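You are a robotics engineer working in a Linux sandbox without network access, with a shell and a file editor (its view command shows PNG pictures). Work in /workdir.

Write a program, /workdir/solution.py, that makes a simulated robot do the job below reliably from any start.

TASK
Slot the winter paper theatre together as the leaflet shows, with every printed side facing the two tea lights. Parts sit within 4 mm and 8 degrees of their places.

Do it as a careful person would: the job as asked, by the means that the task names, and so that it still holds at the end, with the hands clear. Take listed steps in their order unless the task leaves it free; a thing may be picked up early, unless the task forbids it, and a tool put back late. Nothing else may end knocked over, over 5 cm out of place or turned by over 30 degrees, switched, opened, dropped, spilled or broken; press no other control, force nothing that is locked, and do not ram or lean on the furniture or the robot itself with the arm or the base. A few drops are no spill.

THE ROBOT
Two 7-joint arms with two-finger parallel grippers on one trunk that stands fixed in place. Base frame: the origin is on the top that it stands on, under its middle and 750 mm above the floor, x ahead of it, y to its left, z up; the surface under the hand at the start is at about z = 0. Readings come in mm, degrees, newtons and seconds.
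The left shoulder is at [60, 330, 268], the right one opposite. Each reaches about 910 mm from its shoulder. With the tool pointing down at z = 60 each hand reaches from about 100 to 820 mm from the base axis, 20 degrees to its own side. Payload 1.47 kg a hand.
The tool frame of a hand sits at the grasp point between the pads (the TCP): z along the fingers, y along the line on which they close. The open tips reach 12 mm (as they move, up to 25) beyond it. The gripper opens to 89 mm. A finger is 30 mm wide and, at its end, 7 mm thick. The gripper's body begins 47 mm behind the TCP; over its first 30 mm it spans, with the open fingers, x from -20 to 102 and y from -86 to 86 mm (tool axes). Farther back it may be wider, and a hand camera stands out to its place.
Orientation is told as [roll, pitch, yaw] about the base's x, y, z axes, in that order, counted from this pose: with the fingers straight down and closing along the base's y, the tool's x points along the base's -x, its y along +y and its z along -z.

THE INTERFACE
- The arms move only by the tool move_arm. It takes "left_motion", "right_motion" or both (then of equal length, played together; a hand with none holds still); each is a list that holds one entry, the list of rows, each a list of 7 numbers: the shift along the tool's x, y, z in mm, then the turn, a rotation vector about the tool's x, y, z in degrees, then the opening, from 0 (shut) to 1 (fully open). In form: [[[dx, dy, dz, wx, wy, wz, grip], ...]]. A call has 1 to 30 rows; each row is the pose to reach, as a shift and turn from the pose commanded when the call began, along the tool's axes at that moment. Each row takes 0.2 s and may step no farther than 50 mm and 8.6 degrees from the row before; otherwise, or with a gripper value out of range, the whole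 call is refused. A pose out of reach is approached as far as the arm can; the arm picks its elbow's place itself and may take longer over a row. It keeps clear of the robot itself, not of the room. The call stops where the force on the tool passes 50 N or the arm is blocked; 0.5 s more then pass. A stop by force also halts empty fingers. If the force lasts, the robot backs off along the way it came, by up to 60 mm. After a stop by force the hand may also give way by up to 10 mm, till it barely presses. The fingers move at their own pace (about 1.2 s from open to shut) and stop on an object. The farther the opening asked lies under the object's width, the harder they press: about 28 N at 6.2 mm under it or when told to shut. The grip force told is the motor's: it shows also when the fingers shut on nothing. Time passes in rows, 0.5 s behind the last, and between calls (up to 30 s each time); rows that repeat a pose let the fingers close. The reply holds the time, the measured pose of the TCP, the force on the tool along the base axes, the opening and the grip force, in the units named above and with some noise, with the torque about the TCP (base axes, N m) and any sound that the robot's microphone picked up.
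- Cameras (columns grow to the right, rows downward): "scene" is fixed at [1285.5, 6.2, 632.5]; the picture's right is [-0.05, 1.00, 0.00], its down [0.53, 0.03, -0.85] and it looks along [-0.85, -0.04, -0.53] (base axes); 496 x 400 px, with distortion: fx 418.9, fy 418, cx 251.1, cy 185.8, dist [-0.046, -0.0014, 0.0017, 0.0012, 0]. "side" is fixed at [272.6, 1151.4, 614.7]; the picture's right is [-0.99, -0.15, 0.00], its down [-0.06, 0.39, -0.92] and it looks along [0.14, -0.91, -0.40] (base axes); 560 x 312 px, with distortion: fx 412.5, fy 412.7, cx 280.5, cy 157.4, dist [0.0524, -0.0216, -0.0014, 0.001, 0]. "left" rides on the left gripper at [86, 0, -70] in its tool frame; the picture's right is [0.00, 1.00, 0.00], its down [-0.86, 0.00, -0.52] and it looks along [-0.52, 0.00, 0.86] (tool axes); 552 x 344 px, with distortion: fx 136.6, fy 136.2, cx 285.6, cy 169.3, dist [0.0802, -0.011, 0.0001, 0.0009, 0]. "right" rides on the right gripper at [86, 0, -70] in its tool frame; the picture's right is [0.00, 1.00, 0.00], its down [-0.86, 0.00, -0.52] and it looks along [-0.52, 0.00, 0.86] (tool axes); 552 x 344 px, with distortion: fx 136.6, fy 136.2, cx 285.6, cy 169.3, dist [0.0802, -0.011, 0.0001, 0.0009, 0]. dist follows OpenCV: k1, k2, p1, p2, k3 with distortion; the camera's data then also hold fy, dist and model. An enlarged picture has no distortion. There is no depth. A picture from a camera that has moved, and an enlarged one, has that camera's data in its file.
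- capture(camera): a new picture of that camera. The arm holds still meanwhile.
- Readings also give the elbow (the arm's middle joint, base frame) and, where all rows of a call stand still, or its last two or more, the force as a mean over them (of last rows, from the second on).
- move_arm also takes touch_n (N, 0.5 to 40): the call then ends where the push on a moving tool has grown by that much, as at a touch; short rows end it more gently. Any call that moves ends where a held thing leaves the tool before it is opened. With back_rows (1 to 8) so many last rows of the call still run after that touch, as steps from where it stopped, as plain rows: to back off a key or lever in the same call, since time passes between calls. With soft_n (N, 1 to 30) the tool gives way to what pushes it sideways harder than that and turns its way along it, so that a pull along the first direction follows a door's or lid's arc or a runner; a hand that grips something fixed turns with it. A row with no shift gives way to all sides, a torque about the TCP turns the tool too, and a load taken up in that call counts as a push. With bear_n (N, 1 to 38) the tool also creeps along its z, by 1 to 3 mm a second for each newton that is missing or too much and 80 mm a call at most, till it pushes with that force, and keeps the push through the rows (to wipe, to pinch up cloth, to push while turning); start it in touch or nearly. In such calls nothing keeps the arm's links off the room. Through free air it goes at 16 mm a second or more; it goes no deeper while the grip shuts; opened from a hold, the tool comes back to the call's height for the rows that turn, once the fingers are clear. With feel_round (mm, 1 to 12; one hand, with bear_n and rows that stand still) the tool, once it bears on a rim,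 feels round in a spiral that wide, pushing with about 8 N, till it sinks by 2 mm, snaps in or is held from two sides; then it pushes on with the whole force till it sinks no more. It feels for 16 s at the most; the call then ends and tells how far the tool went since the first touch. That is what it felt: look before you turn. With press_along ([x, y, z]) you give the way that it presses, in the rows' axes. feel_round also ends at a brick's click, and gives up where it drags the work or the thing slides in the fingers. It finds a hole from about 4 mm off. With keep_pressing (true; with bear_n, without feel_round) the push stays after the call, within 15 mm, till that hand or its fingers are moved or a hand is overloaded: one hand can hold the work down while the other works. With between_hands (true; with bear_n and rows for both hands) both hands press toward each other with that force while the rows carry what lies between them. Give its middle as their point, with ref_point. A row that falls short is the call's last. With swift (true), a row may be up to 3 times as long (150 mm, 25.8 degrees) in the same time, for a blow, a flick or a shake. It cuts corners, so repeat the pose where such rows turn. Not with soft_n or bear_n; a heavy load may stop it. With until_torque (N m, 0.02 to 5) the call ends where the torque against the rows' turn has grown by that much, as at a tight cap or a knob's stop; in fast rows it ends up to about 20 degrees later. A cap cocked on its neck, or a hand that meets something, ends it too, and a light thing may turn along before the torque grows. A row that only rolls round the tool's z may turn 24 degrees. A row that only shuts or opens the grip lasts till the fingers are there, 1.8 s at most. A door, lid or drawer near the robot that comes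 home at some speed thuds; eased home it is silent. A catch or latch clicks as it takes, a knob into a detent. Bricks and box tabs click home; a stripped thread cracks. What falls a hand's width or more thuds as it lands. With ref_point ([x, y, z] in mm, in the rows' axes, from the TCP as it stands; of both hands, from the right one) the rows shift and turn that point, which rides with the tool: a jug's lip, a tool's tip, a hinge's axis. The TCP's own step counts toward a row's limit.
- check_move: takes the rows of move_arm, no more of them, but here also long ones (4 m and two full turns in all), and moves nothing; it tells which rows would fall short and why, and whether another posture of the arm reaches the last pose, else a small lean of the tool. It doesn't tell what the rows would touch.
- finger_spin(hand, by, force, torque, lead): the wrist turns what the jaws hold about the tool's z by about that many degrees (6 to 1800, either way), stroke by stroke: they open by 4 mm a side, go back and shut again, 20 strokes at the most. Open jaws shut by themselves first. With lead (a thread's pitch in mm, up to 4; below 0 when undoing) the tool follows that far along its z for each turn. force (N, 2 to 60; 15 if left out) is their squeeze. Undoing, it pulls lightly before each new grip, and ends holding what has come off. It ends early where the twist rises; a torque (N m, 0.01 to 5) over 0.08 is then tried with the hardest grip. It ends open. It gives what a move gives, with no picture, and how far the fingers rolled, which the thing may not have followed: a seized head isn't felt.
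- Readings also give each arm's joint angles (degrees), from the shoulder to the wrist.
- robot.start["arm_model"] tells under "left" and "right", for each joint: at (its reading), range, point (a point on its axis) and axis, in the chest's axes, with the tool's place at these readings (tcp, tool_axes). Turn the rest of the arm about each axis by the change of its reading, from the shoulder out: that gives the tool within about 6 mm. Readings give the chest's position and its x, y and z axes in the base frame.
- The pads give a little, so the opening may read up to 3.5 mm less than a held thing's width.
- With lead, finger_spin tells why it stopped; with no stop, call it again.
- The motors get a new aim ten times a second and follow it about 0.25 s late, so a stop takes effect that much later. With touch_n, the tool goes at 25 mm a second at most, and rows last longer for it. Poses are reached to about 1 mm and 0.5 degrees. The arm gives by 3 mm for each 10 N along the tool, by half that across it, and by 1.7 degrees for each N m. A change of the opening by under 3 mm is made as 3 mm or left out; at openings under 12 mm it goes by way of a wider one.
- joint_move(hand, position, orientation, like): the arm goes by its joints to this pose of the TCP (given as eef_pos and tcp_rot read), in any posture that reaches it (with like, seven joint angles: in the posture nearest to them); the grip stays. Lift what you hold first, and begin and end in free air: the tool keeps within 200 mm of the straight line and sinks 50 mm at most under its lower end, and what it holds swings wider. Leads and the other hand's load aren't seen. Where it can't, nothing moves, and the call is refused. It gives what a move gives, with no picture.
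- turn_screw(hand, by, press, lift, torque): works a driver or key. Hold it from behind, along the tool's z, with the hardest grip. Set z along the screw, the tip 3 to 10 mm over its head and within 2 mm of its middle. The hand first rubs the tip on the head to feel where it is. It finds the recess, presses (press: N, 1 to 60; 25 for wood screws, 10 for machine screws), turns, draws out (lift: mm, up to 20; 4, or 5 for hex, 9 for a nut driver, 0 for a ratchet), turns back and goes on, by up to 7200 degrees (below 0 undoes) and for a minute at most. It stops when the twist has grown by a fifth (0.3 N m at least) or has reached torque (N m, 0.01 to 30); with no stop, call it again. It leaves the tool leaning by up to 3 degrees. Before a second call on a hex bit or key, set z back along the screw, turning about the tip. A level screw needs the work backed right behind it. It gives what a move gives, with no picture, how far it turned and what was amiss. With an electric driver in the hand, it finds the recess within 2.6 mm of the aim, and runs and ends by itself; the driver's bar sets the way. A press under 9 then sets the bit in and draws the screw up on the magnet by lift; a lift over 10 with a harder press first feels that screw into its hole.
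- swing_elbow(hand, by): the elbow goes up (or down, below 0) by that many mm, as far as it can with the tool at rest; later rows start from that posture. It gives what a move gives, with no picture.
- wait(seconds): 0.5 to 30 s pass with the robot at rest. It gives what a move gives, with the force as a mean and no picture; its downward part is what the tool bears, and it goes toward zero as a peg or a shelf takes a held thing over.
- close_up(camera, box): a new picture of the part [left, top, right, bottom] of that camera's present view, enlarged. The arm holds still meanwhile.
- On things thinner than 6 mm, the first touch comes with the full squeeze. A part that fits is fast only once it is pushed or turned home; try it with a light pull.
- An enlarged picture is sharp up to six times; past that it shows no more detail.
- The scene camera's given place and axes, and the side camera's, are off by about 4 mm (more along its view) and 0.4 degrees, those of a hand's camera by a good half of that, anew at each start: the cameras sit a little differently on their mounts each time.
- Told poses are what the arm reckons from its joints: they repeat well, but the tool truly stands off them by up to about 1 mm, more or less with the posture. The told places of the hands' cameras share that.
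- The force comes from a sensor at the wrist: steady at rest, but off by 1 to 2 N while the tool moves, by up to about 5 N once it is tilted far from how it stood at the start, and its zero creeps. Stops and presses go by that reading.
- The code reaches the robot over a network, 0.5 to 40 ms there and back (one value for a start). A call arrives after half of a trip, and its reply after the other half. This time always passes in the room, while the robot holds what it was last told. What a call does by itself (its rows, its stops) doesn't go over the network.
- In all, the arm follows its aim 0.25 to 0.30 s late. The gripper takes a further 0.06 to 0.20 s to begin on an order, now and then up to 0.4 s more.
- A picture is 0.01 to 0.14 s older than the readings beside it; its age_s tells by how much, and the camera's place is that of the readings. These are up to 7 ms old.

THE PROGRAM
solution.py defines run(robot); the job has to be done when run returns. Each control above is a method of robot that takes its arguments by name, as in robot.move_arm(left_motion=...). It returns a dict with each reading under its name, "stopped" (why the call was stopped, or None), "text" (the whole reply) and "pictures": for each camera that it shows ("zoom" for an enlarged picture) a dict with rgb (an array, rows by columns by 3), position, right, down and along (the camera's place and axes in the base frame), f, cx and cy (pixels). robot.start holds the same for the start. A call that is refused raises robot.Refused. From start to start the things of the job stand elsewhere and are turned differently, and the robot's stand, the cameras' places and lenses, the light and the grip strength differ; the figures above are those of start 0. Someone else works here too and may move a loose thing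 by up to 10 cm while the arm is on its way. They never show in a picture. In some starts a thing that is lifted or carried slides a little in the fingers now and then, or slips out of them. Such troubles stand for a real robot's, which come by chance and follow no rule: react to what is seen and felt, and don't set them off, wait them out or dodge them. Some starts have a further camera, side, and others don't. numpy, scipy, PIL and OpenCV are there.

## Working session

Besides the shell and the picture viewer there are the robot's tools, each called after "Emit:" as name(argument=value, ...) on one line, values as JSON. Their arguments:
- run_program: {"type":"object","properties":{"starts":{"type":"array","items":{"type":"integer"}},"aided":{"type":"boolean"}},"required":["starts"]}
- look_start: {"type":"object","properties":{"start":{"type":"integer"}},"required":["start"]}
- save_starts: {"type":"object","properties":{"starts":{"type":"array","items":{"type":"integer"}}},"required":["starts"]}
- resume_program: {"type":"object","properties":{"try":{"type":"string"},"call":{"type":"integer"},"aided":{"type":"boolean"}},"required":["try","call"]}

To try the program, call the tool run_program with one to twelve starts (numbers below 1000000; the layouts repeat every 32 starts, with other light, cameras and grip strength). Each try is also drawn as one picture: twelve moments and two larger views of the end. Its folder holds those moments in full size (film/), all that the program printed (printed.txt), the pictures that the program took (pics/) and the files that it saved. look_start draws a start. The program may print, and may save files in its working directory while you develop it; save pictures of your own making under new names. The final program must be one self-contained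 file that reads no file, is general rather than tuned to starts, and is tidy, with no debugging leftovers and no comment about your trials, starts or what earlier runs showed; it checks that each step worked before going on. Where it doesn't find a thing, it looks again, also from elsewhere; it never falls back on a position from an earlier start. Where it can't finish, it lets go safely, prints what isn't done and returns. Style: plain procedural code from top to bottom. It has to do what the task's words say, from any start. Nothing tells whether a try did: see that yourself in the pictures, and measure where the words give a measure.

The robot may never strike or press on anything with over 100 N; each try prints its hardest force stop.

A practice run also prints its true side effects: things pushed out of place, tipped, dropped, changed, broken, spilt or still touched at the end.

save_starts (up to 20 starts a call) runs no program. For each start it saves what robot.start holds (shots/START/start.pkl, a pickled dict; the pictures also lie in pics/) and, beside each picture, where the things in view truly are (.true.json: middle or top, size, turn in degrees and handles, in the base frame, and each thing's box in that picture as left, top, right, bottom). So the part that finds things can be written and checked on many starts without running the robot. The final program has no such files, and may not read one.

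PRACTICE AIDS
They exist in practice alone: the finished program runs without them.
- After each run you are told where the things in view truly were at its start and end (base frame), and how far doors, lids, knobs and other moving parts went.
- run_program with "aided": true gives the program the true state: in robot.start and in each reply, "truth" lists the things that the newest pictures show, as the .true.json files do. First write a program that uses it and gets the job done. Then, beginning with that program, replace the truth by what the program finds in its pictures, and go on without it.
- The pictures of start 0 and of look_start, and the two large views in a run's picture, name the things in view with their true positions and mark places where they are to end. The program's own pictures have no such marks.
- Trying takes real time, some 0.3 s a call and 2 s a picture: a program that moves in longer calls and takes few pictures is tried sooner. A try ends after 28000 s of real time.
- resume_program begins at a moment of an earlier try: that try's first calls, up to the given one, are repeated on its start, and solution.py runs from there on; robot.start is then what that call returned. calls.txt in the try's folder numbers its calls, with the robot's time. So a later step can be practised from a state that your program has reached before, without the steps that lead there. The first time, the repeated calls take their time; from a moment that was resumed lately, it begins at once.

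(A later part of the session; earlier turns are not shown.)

Emit:
run_program(starts=[3,0,8,11], aided=true)

```text
start 3: the program ran to its end; ended at 789 s after 567 calls; force stops 0; side effects: none; picture: runs/013_start3/film.png
truly, at the start (base frame, mm): theatre stage middle [495.0, 4.0, 9.0], turned -96.0 degrees; curtain panel middle [540.0, -392.0, 61.0], turned 80.0 degrees; icicle panel middle [621.0, -406.0, 61.0], turned 80.0 degrees; forest panel middle [502.0, -385.0, 61.0], turned 80.0 degrees; hill panel middle [581.0, -399.0, 61.0], turned 80.0 degrees; night sky panel middle [463.0, -378.0, 61.0], turned 80.0 degrees; card cottage middle [515.0, 245.0, 37.0], turned 98.0 degrees; card deer middle [505.0, 313.0, 34.0], turned 98.0 degrees; card fox middle [563.0, 291.0, 29.0], turned 98.0 degrees; card snowman middle [554.0, 352.0, 34.0], turned 98.0 degrees; card sleigh middle [573.0, 225.0, 23.0], turned 98.0 degrees; notched comb middle [562.0, -277.0, 20.0], turned 170.0 degrees; battery tea light middle [475.0, 406.0, 23.0], turned -108.0 degrees; notched comb middle [568.0, -240.0, 20.0], turned 170.0 degrees; battery tea light middle [626.0, 269.0, 23.0], turned 155.0 degrees; star crest middle [455.0, 272.0, 28.0], turned 98.0 degrees
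truly, at the end (base frame, mm): theatre stage middle [496.0, 6.0, 9.0], turned -96.0 degrees; curtain panel middle [461.0, 10.0, 62.0], turned -96.0 degrees; icicle panel middle [491.0, 7.0, 62.0], turned -96.0 degrees; forest panel middle [520.0, 4.0, 62.0], turned -96.0 degrees; hill panel middle [550.0, 1.0, 62.0], turned -96.0 degrees; night sky panel middle [580.0, -3.0, 62.0], turned -96.0 degrees; card cottage middle [563.0, -23.0, 38.0], turned -96.0 degrees; card deer middle [538.0, 20.0, 35.0], turned -96.0 degrees; card fox middle [503.0, -24.0, 30.0], turned -97.0 degrees; card snowman middle [480.0, 48.0, 35.0], turned -96.0 degrees; card sleigh middle [409.0, 11.0, 20.0], turned -43.0 degrees; notched comb middle [513.0, -60.0, 117.0], turned -6.0 degrees; battery tea light middle [433.0, 76.0, 30.0], turned 6.0 degrees; notched comb middle [528.0, 67.0, 117.0], turned -6.0 degrees; battery tea light middle [419.0, -48.0, 30.0], turned -152.0 degrees; star crest middle [461.0, 10.0, 143.0], turned -96.0 degrees
 0.86 133
   near None [-0.79 -0.1   0.17 -0.04  0.5  -0.11]
   lowered None short -0.4 [ 0.42 -0.11  0.28  0.06 -0.2  -0.1 ] [-1.1, 0.4, 3.0]
   [ placed [-0.3 -0.3  0.7] yaw 102 tilt 0 ] w 44.5 call 495
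   leans nights:-0.6/0 hill:0.2/0 forest:0.1/0 icicle:-0.1/0 curtai:-0.2/0 firstc:0.4/0 second:-0.2/0 starcr:-0.2/0 firstt:0.0/0
== second tea light call 496 t 686.4
second tea light left comfort 2 grasp [ -1.   2.  35. -10. -18. -59.] turn 150
   measure second tea light [ 2.16 -2.03  0.04] 1.0 0.83 48
   measure second tea light [-0.02 -0.34  0.02] 0.97 0.84 48
   at grasp [ 0.1   0.14  0.19  0.03 -0.3   0.09]
   gripped 36.0 3.7 [-0.5, -0.4, 0.3]
   [ lifted [-0.2  1.6  0.2] yaw 155 tilt 0 ] w 36.0 call 508
   measure stage [-0.17 -0.89  0.22 -0.01] z 0.07 0.81 0.9 176
   [ hover [-0.   0.5  0.4] yaw 154 tilt 0 ] w 36.0 call 516
   measure stage [-0.11  0.83  0.36 -0.02] z 0.43 0.77 0.85 120
   near None [ 0.21 -0.07 -0.   -0.12 -0.1  -0.04]
   lowered stopped in row 12 short 1.33 [-0.76 -0.12 -1.14 -0.12 -0.1  -0.04] [0.3, -0.8, 1.3]
   [ placed [ 0.7 -0.2  0.1] yaw -56 tilt 0 ] w 44.5 call 526
   leans nights:-0.6/0 hill:-0.8/0 forest:-0.9/0 icicle:-0.1/0 curtai:-0.2/0 firstc:-0.7/0 second:-0.3/0 starcr:-0.2/0 firstt:-0.0/0 second:0.1/0
== sleigh call 527 t 733.5
sleigh left comfort 8 grasp [ -0.  -4.  46.  16. -16.  89.] turn 0
   measure figure rack [-0.63  0.61  0.12 -0.12] z 0.51 0.86 0.96 204
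   measure figure rack [ 0.12  0.02 -0.16  0.01] z 0.35 0.84 0.67 189
   at grasp [-0.04  0.45 -0.28 -0.11 -0.3  -0.03]
   gripped 41.3 17.1 [0.2, 0.0, 0.9]
   [ lifted [ 0.2 -2.  -0.5] yaw 0 tilt 1 ] w 41.3 call 539
   measure stage [-0.15 -0.84 -0.54 -0.15] z -0.12 0.74 0.9 144
   [ hover [ 0.6 -0.7  0.5] yaw 0 tilt 1 ] w 41.3 call 545
   measure stage [0.05 0.57 0.28 0.01] z 0.16 0.81 0.88 128
   near None [-0.59  0.29 -0.2  -0.05  0.4  -0.15]
   lowered stopped in row 12 short 8.19 [-2.71 -0.68 -7.72  0.11  0.3  -0.24] [-0.6, -0.9, 0.0]
   [ stuck [-0.1 -0.2  1.2] yaw 0 tilt 3 ] w 40.3 call 552
   lowered stopped in row 12 short 7.29 [-1.79  1.67 -7.1   0.02 -0.2   0.32] [0.0, -1.1, 1.4]
   [ stuck [-1.6 -0.2  3. ] yaw -1 tilt 11 ] w 39.2 call 556
   lowered None short -2.31 [ 1.26 -0.92  2.    0.02 -0.1   0.32] [-0.4, -0.5, 0.6]
   [ placed [  4.5 -17.2  -3.7] yaw 53 tilt 90 ] w 48.0 call 563
   leans nights:-0.5/0 hill:-0.8/0 forest:-0.9/0 icicle:-0.1/0 curtai:-0.2/0 firstc:0.2/0 second:-1.0/0 starcr:-0.2/0 firstt:-0.2/0 second:-0.7/0 sleigh:-17.0/90

start 0: the program ran to its end; ended at 507 s after 365 calls; force stops 0; side effects: theatre comb is still touched; picture: runs/013_start0/film.png
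truly, at the start (base frame, mm): theatre stage middle [468.0, -37.0, 9.0], turned 24.0 degrees; curtain panel middle [703.0, -288.0, 61.0], turned 138.0 degrees; icicle panel middle [759.0, -227.0, 61.0], turned 138.0 degrees; forest panel middle [678.0, -316.0, 61.0], turned 138.0 degrees; hill panel middle [732.0, -257.0, 61.0], turned 138.0 degrees; night sky panel middle [651.0, -345.0, 61.0], turned 138.0 degrees; card cottage middle [257.0, 116.0, 37.0], turned 135.0 degrees; card deer middle [209.0, 164.0, 34.0], turned 135.0 degrees; card fox middle [269.0, 182.0, 29.0], turned 135.0 degrees; card snowman middle [226.0, 226.0, 34.0], turned 135.0 degrees; card sleigh middle [317.0, 134.0, 23.0], turned 135.0 degrees; notched comb middle [618.0, -207.0, 20.0], turned -132.0 degrees; battery tea light middle [360.0, 190.0, 23.0], turned 135.0 degrees; notched comb middle [591.0, -183.0, 20.0], turned -132.0 degrees; battery tea light middle [257.0, 313.0, 23.0], turned -90.0 degrees; star crest middle [194.0, 102.0, 28.0], turned 135.0 degrees
truly, at the end (base frame, mm): theatre stage middle [464.0, -38.0, 9.0], turned 24.0 degrees; curtain panel middle [477.0, -68.0, 62.0], turned 24.0 degrees; icicle panel middle [465.0, -41.0, 62.0], turned 24.0 degrees; forest panel middle [454.0, -16.0, 62.0], turned 24.0 degrees; hill panel middle [442.0, 12.0, 62.0], turned 24.0 degrees; night sky panel middle [428.0, 41.0, 62.0], turned 24.0 degrees; card cottage middle [456.0, 34.0, 38.0], turned 23.0 degrees; card deer middle [431.0, -10.0, 35.0], turned 24.0 degrees; card fox middle [487.0, -17.0, 30.0], turned 24.0 degrees; card snowman middle [436.0, -73.0, 35.0], turned 24.0 degrees; card sleigh middle [318.0, 135.0, 23.0], turned 135.0 degrees; notched comb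 middle [618.0, -207.0, 20.0], turned -132.0 degrees; battery tea light middle [361.0, 191.0, 23.0], turned 135.0 degrees; notched comb middle [332.0, -539.0, 362.0], turned 0.0 degrees; battery tea light middle [257.0, 314.0, 23.0], turned -90.0 degrees; star crest middle [195.0, 103.0, 28.0], turned 135.0 degrees
2
   near None [ 0.03  0.05 -0.48 -0.1  -0.    0.  ]
   lowered None short 0.07 [ 0.73  0.33 -0.2   0.28 -0.   -0.1 ] [1.0, 0.2, 4.2]
   [ placed [ 0.4  1.8 -0.1] yaw 0 tilt 3 ] w 14.9 call 292
   leans nights:1.8/3 hill:2.3/3 forest:1.8/3 icicle:1.9/3
== curtain call 293 t 407.6
curtain right comfort 42 grasp [  0.   0. 117.   0.   0. 180.] turn 0
   measure panel rack [0.11 0.01 0.02 0.02] z 0.27 0.9 0.95 387
   measure panel rack [-0.14  0.03  0.33 -0.05] z 0.59 0.93 0.96 291
   at grasp [-0.4   0.06  0.13 -0.   -0.    0.18]
   gripped 2.7 24.9 [-0.3, -0.4, 0.8]
   [ lifted [-0.2  0.1 -0.2] yaw 0 tilt 0 ] w 2.7 call 304
   measure stage [ 0.44  0.35  0.07 -0.05] z 0.14 0.98 0.93 185
   [ hover [-0.6  0.2 -0.7] yaw 0 tilt 0 ] w 2.7 call 309
   measure stage [-0.34 -0.08 -0.11  0.03] z 0.04 0.99 0.94 160
   near None [ 0.3   0.15 -0.06 -0.4  -0.1  -0.22]
   lowered stopped in row 20 short 0.36 [ 0.2  -0.11 -0.36  0.   -0.   -0.12] [0.3, -0.4, 1.2]
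   [ placed [0.2 2.  0. ] yaw 0 tilt 3 ] w 14.9 call 319
   leans nights:2.2/3 hill:-0.9/0 forest:1.8/3 icicle:1.9/3 curtai:2.3/3
== first comb call 320 t 447.8
first comb right comfort 49 grasp [  0.   0.  43.   0.   0. 180.] turn 0
   measure panel rack [-0.48  0.5  -0.54 -0.01] z 0.06 0.73 0.8 367
   measure panel rack [-0.1  -0.19  0.13 -0.03] z 0.18 0.7 0.75 307
   at grasp [-0.09  0.41 -0.68 -0.2  -0.1  -0.06]
   gripped 2.7 25.1 [0.1, -0.6, 0.5]
   [ lifted [0.3 0.2 0.2] yaw 0 tilt 0 ] w 2.7 call 331
   measure stage [-0.52 -0.19  0.11 -0.06] z 0.14 1.0 0.95 136
   [ hover [1.  0.1 0. ] yaw 0 tilt 0 ] w 2.7 call 339
   measure stage [ 0.28 -0.19 -0.04 -0.01] z 0.1 1.0 0.95 126
   near None [ 0.04 -0.05  0.42  0.2  -0.3   0.  ]
   lowered stopped in row 16 short 7.98 [ 0.13 -0.01 -7.98  0.2  -0.3   0.  ] [0.3, -0.5, 1.5]
   [ stuck [ 1.3 -0.1 -0.1] yaw 0 tilt 0 ] w 2.7 call 345
   lowered stopped in row 9  short 13.28 [  0.44   1.01 -13.28  -0.4    0.     0.  ] [-0.4, -0.5, 1.1]
   [ stuck [ 0.5  0.3 -0.4] yaw 0 tilt 0 ] w 2.7 call 349
   lowered stopped in row 17 short 7.78 [ 0.81 -0.8  -7.78 -0.1   0.2   0.  ] [0.2, -0.2, 1.4]
   [ stuck [0.8 0.2 0.1] yaw 0 tilt 0 ] w 2.7 call 353
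   lowered stopped in row 10 short 12.28 [  1.5   -0.38 -12.28   0.     0.1    0.  ] [-0.6, 0.0, 0.9]
   [ stuck [1.1 0.1 0.6] yaw 0 tilt 0 ] w 2.7 call 357
   lowered stopped in row 16 short 7.78 [-1.45 -0.16 -7.78  0.    0.1   0.  ] [-0.3, -0.2, 1.3]
   [ stuck [ 0.5 -0.2  0.1] yaw 0 tilt 0 ] w 2.7 call 361
FAILED first comb

start 8: the program ran to its end; ended at 786 s after 567 calls; force stops 0; side effects: none; picture: runs/013_start8/film.png
truly, at the start (base frame, mm): theatre stage middle [534.0, -190.0, 9.0], turned -43.0 degrees; curtain panel middle [565.0, -560.0, 61.0], turned 95.0 degrees; icicle panel middle [648.0, -553.0, 61.0], turned 95.0 degrees; forest panel middle [528.0, -564.0, 61.0], turned 95.0 degrees; hill panel middle [608.0, -556.0, 61.0], turned 95.0 degrees; night sky panel middle [488.0, -567.0, 61.0], turned 95.0 degrees; card cottage middle [514.0, 50.0, 37.0], turned 90.0 degrees; card deer middle [514.0, 118.0, 34.0], turned 90.0 degrees; card fox middle [569.0, 88.0, 29.0], turned 90.0 degrees; card snowman middle [569.0, 150.0, 34.0], turned 90.0 degrees; card sleigh middle [569.0, 21.0, 23.0], turned 90.0 degrees; notched comb middle [557.0, -443.0, 20.0], turned -175.0 degrees; battery tea light middle [605.0, 46.0, 23.0], turned 1.0 degrees; notched comb middle [554.0, -407.0, 20.0], turned -175.0 degrees; battery tea light middle [613.0, 114.0, 23.0], turned 177.0 degrees; star crest middle [459.0, 85.0, 28.0], turned 90.0 degrees
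truly, at the end (base frame, mm): theatre stage middle [530.0, -184.0, 9.0], turned -43.0 degrees; curtain panel middle [505.0, -209.0, 62.0], turned -43.0 degrees; icicle panel middle [526.0, -187.0, 62.0], turned -43.0 degrees; forest panel middle [546.0, -165.0, 62.0], turned -43.0 degrees; hill panel middle [567.0, -143.0, 62.0], turned -43.0 degrees; night sky panel middle [587.0, -121.0, 62.0], turned -43.0 degrees; card cottage middle [593.0, -147.0, 38.0], turned -43.0 degrees; card deer middle [544.0, -142.0, 35.0], turned -43.0 degrees; card fox middle [558.0, -196.0, 30.0], turned -43.0 degrees; card snowman middle [487.0, -171.0, 35.0], turned -43.0 degrees; card sleigh middle [482.0, -235.0, 24.0], turned -43.0 degrees; notched comb middle [593.0, -209.0, 117.0], turned 47.0 degrees; battery tea light middle [436.0, -193.0, 30.0], turned -162.0 degrees; notched comb middle [500.0, -122.0, 117.0], turned -133.0 degrees; battery tea light middle [528.0, -277.0, 30.0], turned -110.0 degrees; star crest middle [505.0, -209.0, 143.0], turned -43.0 degrees
23 0.46 0.   0.15] z 0.03 0.97 0.95 175
   [ hover [ 1.1  0.9 -0.3] yaw 1 tilt 1 ] w 35.8 call 489
   measure stage [-0.13  0.25  0.01  0.09] z 0.04 0.93 0.86 134
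   near None [-0.49  0.63  0.58 -0.01 -0.   -0.03]
   lowered None short 0.13 [-0.02 -0.11 -0.13 -0.01 -0.   -0.03] [0.1, 1.3, 2.6]
   [ placed [ 1.  -1.3  0.5] yaw -119 tilt 0 ] w 44.5 call 499
   leans nights:-0.0/0 hill:-0.4/0 forest:-0.2/0 icicle:-0.6/0 curtai:-0.4/0 firstc:0.3/0 second:0.0/0 starcr:0.4/0 firstt:-0.4/0
== second tea light call 500 t 687.5
second tea light right comfort 32 grasp [ -6.   0.  36.   0. -30.   0.] turn 120
   measure second tea light [4.24 1.4  0.04] 0.95 0.8 48
   measure second tea light [ 0.33 -0.33  0.02] 0.93 0.75 48
   at grasp [ 0.42  0.3  -0.27  0.15  0.1   0.09]
   gripped 35.8 3.9 [-0.8, 0.2, -0.2]
   [ lifted [-1.   0.2  0.2] yaw 177 tilt 0 ] w 35.8 call 515
   measure stage [-0.68 -1.09  0.   -0.3 ] z 0.04 0.95 0.97 174
   [ hover [-1.8 -0.4  0. ] yaw 177 tilt 0 ] w 35.8 call 521
   measure stage [-0.4   0.81  0.51 -0.05] z 0.55 0.87 0.92 160
   near None [ 0.47 -0.07  0.65 -0.04 -0.   -0.25]
   lowered stopped in row 11 short 2.1 [-1.34 -0.6  -1.65 -0.04 -0.   -0.25] [-0.2, 0.0, 0.2]
   [ placed [ 1.  -0.6 -0.1] yaw -67 tilt 0 ] w 44.5 call 531
   leans nights:-0.7/0 hill:-0.4/0 forest:-0.2/0 icicle:-0.7/0 curtai:-0.4/0 firstc:-0.1/0 second:-0.3/0 starcr:0.4/0 firstt:-0.8/0 second:-0.0/0
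== sleigh call 532 t 737.8
sleigh right comfort 7 grasp [ -0.  -4.  46.  16. -16.  89.] turn 0
   measure figure rack [-0.55 -0.37  0.06  0.07] z 0.75 0.94 0.9 205
   measure figure rack [0.32 0.16 0.02 0.05] z 0.77 0.9 0.95 190
   at grasp [ 0.59  0.09  0.04 -0.   -0.   -0.01]
   gripped 41.3 18.7 [-1.1, 0.2, -0.6]
   [ lifted [ 0.4 -0.7 -0.4] yaw 0 tilt 0 ] w 41.3 call 544
   measure stage [ 0.25 -0.83 -0.47 -0.03] z 0.08 1.0 0.94 143
   [ hover [ 0.4 -0.8 -0.2] yaw 0 tilt 0 ] w 41.3 call 550
   measure stage [-0.16  0.55  0.36  0.07] z 0.44 0.92 0.93 131
   near None [ 0.14  0.08 -0.19 -0.28 -0.4   0.06]
   lowered stopped in row 11 short 9.03 [-2.86 -0.5  -8.57  0.05 -0.    0.15] [-1.1, 0.3, -1.1]
   [ stuck [ 0.8 -0.8 -1. ] yaw 1 tilt 1 ] w 41.3 call 557
   lowered stopped in row 18 short 1.53 [-0.23  0.79 -1.54 -0.41 -0.1  -0.04] [-0.8, 0.0, -0.5]
   [ placed [-1.5 -0.9  0.1] yaw -1 tilt 0 ] w 48.0 call 564
   leans nights:-0.0/0 hill:0.2/0 forest:-0.2/0 icicle:0.1/0 curtai:-0.3/0 firstc:0.6/0 second:-1.0/0 starcr:-0.3/0 firstt:0.0/0 second:-0.1/0 sleigh:-0.0/0

start 11: the program ran to its end; ended at 716 s after 531 calls; force stops 0; side effects: none; picture: runs/013_start11/film.png
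truly, at the start (base frame, mm): theatre stage middle [489.0, -63.0, 9.0], turned -7.0 degrees; curtain panel middle [551.0, -448.0, 61.0], turned 82.0 degrees; icicle panel middle [633.0, -460.0, 61.0], turned 82.0 degrees; forest panel middle [514.0, -442.0, 61.0], turned 82.0 degrees; hill panel middle [593.0, -454.0, 61.0], turned 82.0 degrees; night sky panel middle [474.0, -437.0, 61.0], turned 82.0 degrees; card cottage middle [514.0, 150.0, 37.0], turned 90.0 degrees; card deer middle [514.0, 218.0, 34.0], turned 90.0 degrees; card fox middle [569.0, 188.0, 29.0], turned 90.0 degrees; card snowman middle [569.0, 250.0, 34.0], turned 90.0 degrees; card sleigh middle [569.0, 121.0, 23.0], turned 90.0 degrees; notched comb middle [570.0, -332.0, 20.0], turned 172.0 degrees; battery tea light middle [617.0, 297.0, 23.0], turned -140.0 degrees; notched comb middle [576.0, -296.0, 20.0], turned 172.0 degrees; battery tea light middle [617.0, 202.0, 23.0], turned 10.0 degrees; star crest middle [459.0, 185.0, 28.0], turned 90.0 degrees
truly, at the end (base frame, mm): theatre stage middle [488.0, -63.0, 9.0], turned -7.0 degrees; curtain panel middle [484.0, -97.0, 62.0], turned -7.0 degrees; icicle panel middle [488.0, -68.0, 62.0], turned -7.0 degrees; forest panel middle [491.0, -38.0, 62.0], turned -7.0 degrees; hill panel middle [495.0, -8.0, 62.0], turned -7.0 degrees; night sky panel middle [499.0, 22.0, 62.0], turned -7.0 degrees; card cottage middle [518.0, 4.0, 38.0], turned -8.0 degrees; card deer middle [475.0, -21.0, 35.0], turned -7.0 degrees; card fox middle [518.0, -56.0, 30.0], turned -8.0 degrees; card snowman middle [446.0, -78.0, 35.0], turned -7.0 degrees; card sleigh middle [484.0, -148.0, 20.0], turned 44.0 degrees; notched comb middle [555.0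, -46.0, 117.0], turned 83.0 degrees; battery tea light middle [620.0, 295.0, 23.0], turned -140.0 degrees; notched comb middle [428.0, -30.0, 117.0], turned 83.0 degrees; battery tea light middle [418.0, -124.0, 30.0], turned 61.0 degrees; star crest middle [484.0, -98.0, 143.0], turned -7.0 degrees
cond:0.2/0 starcr:-0.2/0
   [ placed [0.4 0.4 0.5] yaw 0 tilt 0 ] w 14.8 call 457
   leans nights:-0.4/0 hill:-0.5/0 forest:-0.8/0 icicle:0.0/0 curtai:-0.2/0 firstc:-0.8/0 second:0.2/0 starcr:-0.2/0
== first tea light call 458 t 614.0
first tea light left comfort 30 grasp [ -2.  -1.  35.   5. -20.  30.] turn 60
   measure first tea light [4.42 0.79 0.04] 0.99 0.83 48
   measure first tea light [ 0.28  0.33 -0.01] 0.95 0.69 48
   at grasp [ 0.31  0.   -0.03 -0.    0.    0.  ]
   gripped 36.0 4.3 [-1.0, -0.8, 0.7]
   [ lifted [-1.8 -1.2  0.3] yaw 10 tilt 0 ] w 36.0 call 470
   measure stage [-0.11  0.19  0.01  0.08] z 0.02 0.97 0.93 176
   [ hover [-1.5 -0.8  0.2] yaw 10 tilt 0 ] w 36.0 call 478
   measure stage [-0.11  0.59  0.47  0.03] z 0.49 0.94 0.85 132
   near None [ 0.16 -0.09  0.32 -0.1   0.2  -0.01]
   lowered stopped in row 12 short 1.34 [-1.2  -0.29 -0.99 -0.1   0.1  -0.01] [0.1, 0.0, 0.7]
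   [ placed [ 0.4 -0.4  0. ] yaw 69 tilt 0 ] w 44.4 call 488
   leans nights:0.6/0 hill:0.4/0 forest:0.2/0 icicle:0.0/0 curtai:-0.2/0 firstc:0.3/0 second:0.0/0 starcr:-0.2/0 firstt:0.8/0
== second tea light call 489 t 657.0
no grasp second tea light
== sleigh call 489 t 657.0
sleigh left comfort 3 grasp [ -0.  -4.  46.  16. -16.  89.] turn 0
   measure figure rack [ 0.15  0.03 -0.84  0.18] z -0.08 0.91 0.9 205
   measure figure rack [ 0.23  0.19  0.13 -0.08] z 0.05 0.89 0.91 189
   at grasp [ 0.03  0.57 -0.52 -0.07 -0.    0.07]
   gripped 40.9 18.9 [1.3, 1.5, 2.4]
   [ lifted [ 0.2 -1.4  0.3] yaw 0 tilt 3 ] w 40.3 call 503
   measure stage [ 0.12 -0.57 -0.2   0.08] z 0.29 1.0 0.94 144
   [ hover [-0.  -0.6  0.6] yaw 0 tilt 3 ] w 40.3 call 509
   measure stage [-0.25  0.26 -0.12 -0.05] z 0.17 1.0 0.95 138
   near None [ 0.06 -0.53  0.21 -0.02  0.4  -0.05]
   lowered stopped in row 11 short 8.08 [-2.16 -0.36 -7.81  0.08 -0.3  -0.05] [0.1, -0.3, 0.0]
   [ stuck [-2.3 -0.2  3.2] yaw -1 tilt 11 ] w 39.1 call 516
   STOP move_arm stopped in row 2 (left hand): the held thing left the tool; the commanded pose is now the measured one
   lowered stopped in row 16 short 4.28 [-1.72  0.48 -3.94 -0.02  0.1  -0.05] [0.1, -0.2, 0.0]
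   [ stuck [ 5.2 -6.2  5. ] yaw 24 tilt 48 ] w 37.7 call 520
   lowered None short -2.12 [ 1.05 -0.86  1.88 -0.02  0.1  -0.05] [0.0, -0.1, 0.2]
   [ placed [  5.9 -15.8  -3.7] yaw 51 tilt 90 ] w 47.6 call 527
   leans nights:0.7/0 hill:0.4/0 forest:0.2/0 icicle:0.0/0 curtai:0.8/0 firstc:0.4/0 second:0.1/0 starcr:-0.2/0 firstt:0.8/0 sleigh:-14.8/90
```

```bash
cd /workdir
for s in 3 0 8 11; do echo "--- $s"; grep -E '^leaflet|calibr|==|lowered|STOP|SOUND|\[ (lifted|hover)' runs/013_start$s/printed.txt | awk '/^==/{printf "\n%s %s: ",$2,$3; next} /lifted|hover/{gsub(/ +/," "); match($0,/\[[-0-9. ]+\] yaw [-0-9]+ tilt [0-9]+/); printf "%s ", substr($0,RSTART,RLENGTH); next} /lowered/{match($0,/short [-0-9.]+/); printf "%s ", substr($0,RSTART,RLENGTH); next} {print}' | sed 's/yaw/y/g; s/tilt/t/g' | cut -c1-150; done
```

```text
--- 3
leaflet [324.  26.] 89 0.85
leaflet [329.  13.] 89 0.71
calibrated left [-0.79 -1.72  0.76 -0.09 -0.16  0.11] [0.2  0.21 0.21 0.2  0.22 0.24]
calibrated right [ 0.9  -0.39 -1.   -0.14  0.    0.01] [0.18 0.18 0.15 0.14 0.16 0.13]

cottage call: [ 0.2 -1.3 -0.7] y 0 t 0 [0.1 0.7 0.1] y 0 t 0 short -0.48 
deer call: [-1.6 -0.8 -0.7] y 0 t 0 [-2.6 0.8 0.2] y -1 t 0 short 0.04 
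fox call: [ 3.9 -0.3 0. ] y 0 t 0 [ 3.3 0.8 -0.2] y 0 t 0 short -0.07 
snowman call: [-0.2 -0.9 0.3] y 0 t 0 [-0.2 0.2 -0.3] y 0 t 1 short 8.99 short 12.39 short 12.09 short 0.59 
night sky: [-0.8 0.4 -0.7] y 0 t 0 [ 1. 0.7 -0.7] y 0 t 0 short 0.22 
hill call: [-1.5 0.5 -0.6] y 0 t 0 [ 0.3 0.8 -0.1] y 0 t 0 short -0.0 
forest call: [-1.4 0.1 -0.9] y 0 t 0 [ 0.5 0.1 -0.5] y 0 t 0 short 12.37 short 0.67 
icicles call: [-1.1 0.2 0. ] y -1 t 0 [ 0.4 0.6 -0.9] y 0 t 0 short 8.85 short 12.35 short 12.35 short 10.15 short 0.75 
curtain call: [-0.9 -0. -1.3] y -1 t 0 [ 0.5 -0.1 -0.7] y 0 t 1 short 0.64 
first comb: [-0.3 1.1 -0.8] y 0 t 0 [ 0.5 -0.9 -0.2] y 0 t 0 short 0.45 
second comb: [-0.7 0.9 -0.8] y 0 t 0 [-0.2 -0.4 0.2] y 0 t 0 short -0.01 
moon crest:   short -0.33 
star crest: [-0.7 -0.8 -0.5] y 0 t 0 [ 0.1 0.7 -0.6] y 0 t 0 short 0.36 
first tea: [1.9 1.3 0.1] y -108 t 0 [1.1 0.1 0.5] y -108 t 0 short -0.4 
second tea: [-0.2 1.6 0.2] y 155 t 0 [-0. 0.5 0.4] y 154 t 0 short 1.33 
sleigh call: [ 0.2 -2. -0.5] y 0 t 1 [ 0.6 -0.7 0.5] y 0 t 1 short 8.19 short 7.29 short -2.31 
--- 0
leaflet [ 282. -186.] 134 0.87
leaflet [ 308. -175.] 132 0.75
calibrated left [-0.18  1.11  2.96  0.35  0.19  0.14] [0.2  0.16 0.21 0.23 0.17 0.19]
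calibrated right [-0.93  1.48 -1.98  0.03 -0.29  0.06] [0.1  0.17 0.15 0.17 0.2  0.24]

cottage call: [-0. -0. -0.5] y 0 t 0 [-1.1 -0.4 -0.5] y 0 t 0 short 0.33 
deer call: [-2.9 0.3 0.3] y 0 t 0 [-2.6 -0.2 -0.1] y 1 t 0 short 10.7 short 0.1 
fox call: [ 3. -0.5 -0.5] y 0 t 0 [ 3.3 -0. 0.1] y 0 t 0 short 0.1 
snowman call: [ 0.2 -0.2 0.2] y 0 t 0 [ 0. -0.6 0.5] y 0 t 0 short -0.09 
night sky: [-0.6 -0.1 -0.3] y 0 t 0 [-0.5 -0.2 -0.1] y 0 t 0 short 0.25 
hill call: [ 0.1 0.2 -1.1] y 0 t 0 [-0.1 0.2 -1. ] y 0 t 0 short 0.82 
forest call: [-0. 0.4 -0.3] y 0 t 0 [ 0.3 0.1 -0.8] y 0 t 0 short 12.65 short 0.55 
icicles call: [ 0.1 -0. 0.1] y 0 t 0 [-0.4 -0.1 0. ] y 0 t 0 short 0.07 
curtain call: [-0.2 0.1 -0.2] y 0 t 0 [-0.6 0.2 -0.7] y 0 t 0 short 0.36 
first comb: [0.3 0.2 0.2] y 0 t 0 [1. 0.1 0. ] y 0 t 0 short 7.98 short 13.28 short 7.78 short 12.28 short 7.78 
--- 8
leaflet [ 336. -200.] 88 0.81
leaflet [ 340. -182.] 92 0.9
calibrated left [-1.33 -1.7  -1.96 -0.02  0.31 -0.27] [0.18 0.21 0.16 0.2  0.19 0.15]
calibrated right [-1.18  1.01 -0.4   0.17 -0.2  -0.03] [0.13 0.15 0.13 0.13 0.17 0.16]

cottage call: [-0.4 -0.3 -0.9] y 0 t 0 [ 0.2 -0.3 -0.3] y 0 t 0 short 0.25 
deer call: [-2.3 -0.2 -0.5] y 0 t 0 [-2.5 0.5 -0.3] y 0 t 0 short 0.56 
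fox call: [ 3.3 0.1 -0.4] y 0 t 0 [ 3.4 -0.1 0.2] y 0 t 0 short -0.22 
snowman call: [-1.1 0. -0.7] y 0 t 0 [-0.5 0.5 -0.7] y 0 t 0 short 0.09 
night sky: [-0.7 0.2 -0.1] y 0 t 0 [-0.1 -0.2 0. ] y 0 t 0 short 0.26 
hill call: [-1.1 -0.4 -0.5] y 0 t 0 [-0.5 -0. -0.2] y 1 t 0 short 11.67 short 11.77 short -0.43 
forest call: [-0.6 0. -0.3] y 0 t 0 [-0.1 0.3 -0.8] y 0 t 0 short 12.35 short 0.35 
icicles call: [-0.1 -0.1 -0.7] y 0 t 0 [ 0.2 -0.3 0. ] y 0 t 1 short 12.34 short 0.64 
curtain call: [-0.3 -0.7 -0.7] y 0 t 0 [ 0.5 -0.2 -0.1] y 0 t 0 short 0.58 
first comb: [-0.9 0.4 0.2] y 0 t 0 [-0.9 0.1 -0.1] y 0 t 0 short -0.08 
second comb: [-1.8 -0.2 0.7] y 0 t 0 [-0.5 -0.6 0. ] y 0 t 0 short -0.5 
moon crest:   short -0.15 
star crest: [-0.5 -0.3 -0.6] y 0 t 0 [-0.5 0. 0.2] y 0 t 0 short 0.16 
first tea: [0.3 1.1 0. ] y 1 t 1 [ 1.1 0.9 -0.3] y 1 t 1 short 0.13 
second tea: [-1. 0.2 0.2] y 177 t 0 [-1.8 -0.4 0. ] y 177 t 0 short 2.1 
sleigh call: [ 0.4 -0.7 -0.4] y 0 t 0 [ 0.4 -0.8 -0.2] y 0 t 0 short 9.03 short 1.53 
--- 11
leaflet [ 316. -116.] 88 0.7
leaflet [ 335. -108.] 86 0.87
calibrated left [ 1.08 -0.32 -3.58 -0.12  0.04  0.17] [0.12 0.17 0.15 0.15 0.12 0.12]
calibrated right [-0.6   1.9  -1.28  0.01 -0.09  0.01] [0.12 0.11 0.16 0.15 0.13 0.14]

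cottage call: [-0.2 0.5 0. ] y 0 t 0 [-0.4 0.6 -0.1] y 0 t 0 short 0.91 
deer call: [-1.3 -0.1 -0.2] y 0 t 0 [-1.5 0. -0.8] y 0 t 0 short 9.71 short 11.71 short 12.51 short 0.61 
fox call: [ 4.3 -0.2 0.3] y 0 t 0 [ 3.7 0. -0.1] y 0 t 0 short 0.28 
snowman call: [-0.1 -0.2 0. ] y 0 t 0 [ 0.5 0.1 -0.3] y 0 t 0 short 0.02 
night sky: [ 1.1 0.6 -1. ] y 0 t 0 [ 0. 0.2 -0.2] y 0 t 0 short 0.6 
hill call: [0.4 0.4 0. ] y 0 t 0 [-0.3 -0.4 -0.4] y 0 t 0 short 0.83 
forest call: [ 0.7 0.2 -0.7] y 0 t 0 [-0.3 0.1 -0.4] y 0 t 0 short 1.36 
icicles call: [-0. 0. -0.5] y 0 t 0 [-0.8 -0.1 -0.1] y 0 t 0 short -0.01 
curtain call: [-0.1 -0.1 -0.5] y 0 t 0 [-1.3 0. -0.2] y 0 t 0 short 0.59 
first comb: [-0.9 -0.6 0.7] y 0 t 0 [-0.9 0.6 0.2] y 0 t 0 short -0.5 
second comb: [-0.1 -0.4 0.4] y 0 t 0 [-0.3 0.3 -0.1] y 0 t 0 short -0.15 
moon crest:   short 0.19 
star crest: [ 0. 0.6 -0.8] y 0 t 0 [-0. 0.4 -0.6] y 0 t 0 short 0.15 
first tea: [-1.8 -1.2 0.3] y 10 t 0 [-1.5 -0.8 0.2] y 10 t 0 short 1.34 
second tea: 
sleigh call: [ 0.2 -1.4 0.3] y 0 t 3 [-0. -0.6 0.6] y 0 t 3 short 8.08    STOP move_arm stopped in row 2 (left hand): the held thing left the tool; th
short 4.28 short -2.12 
```

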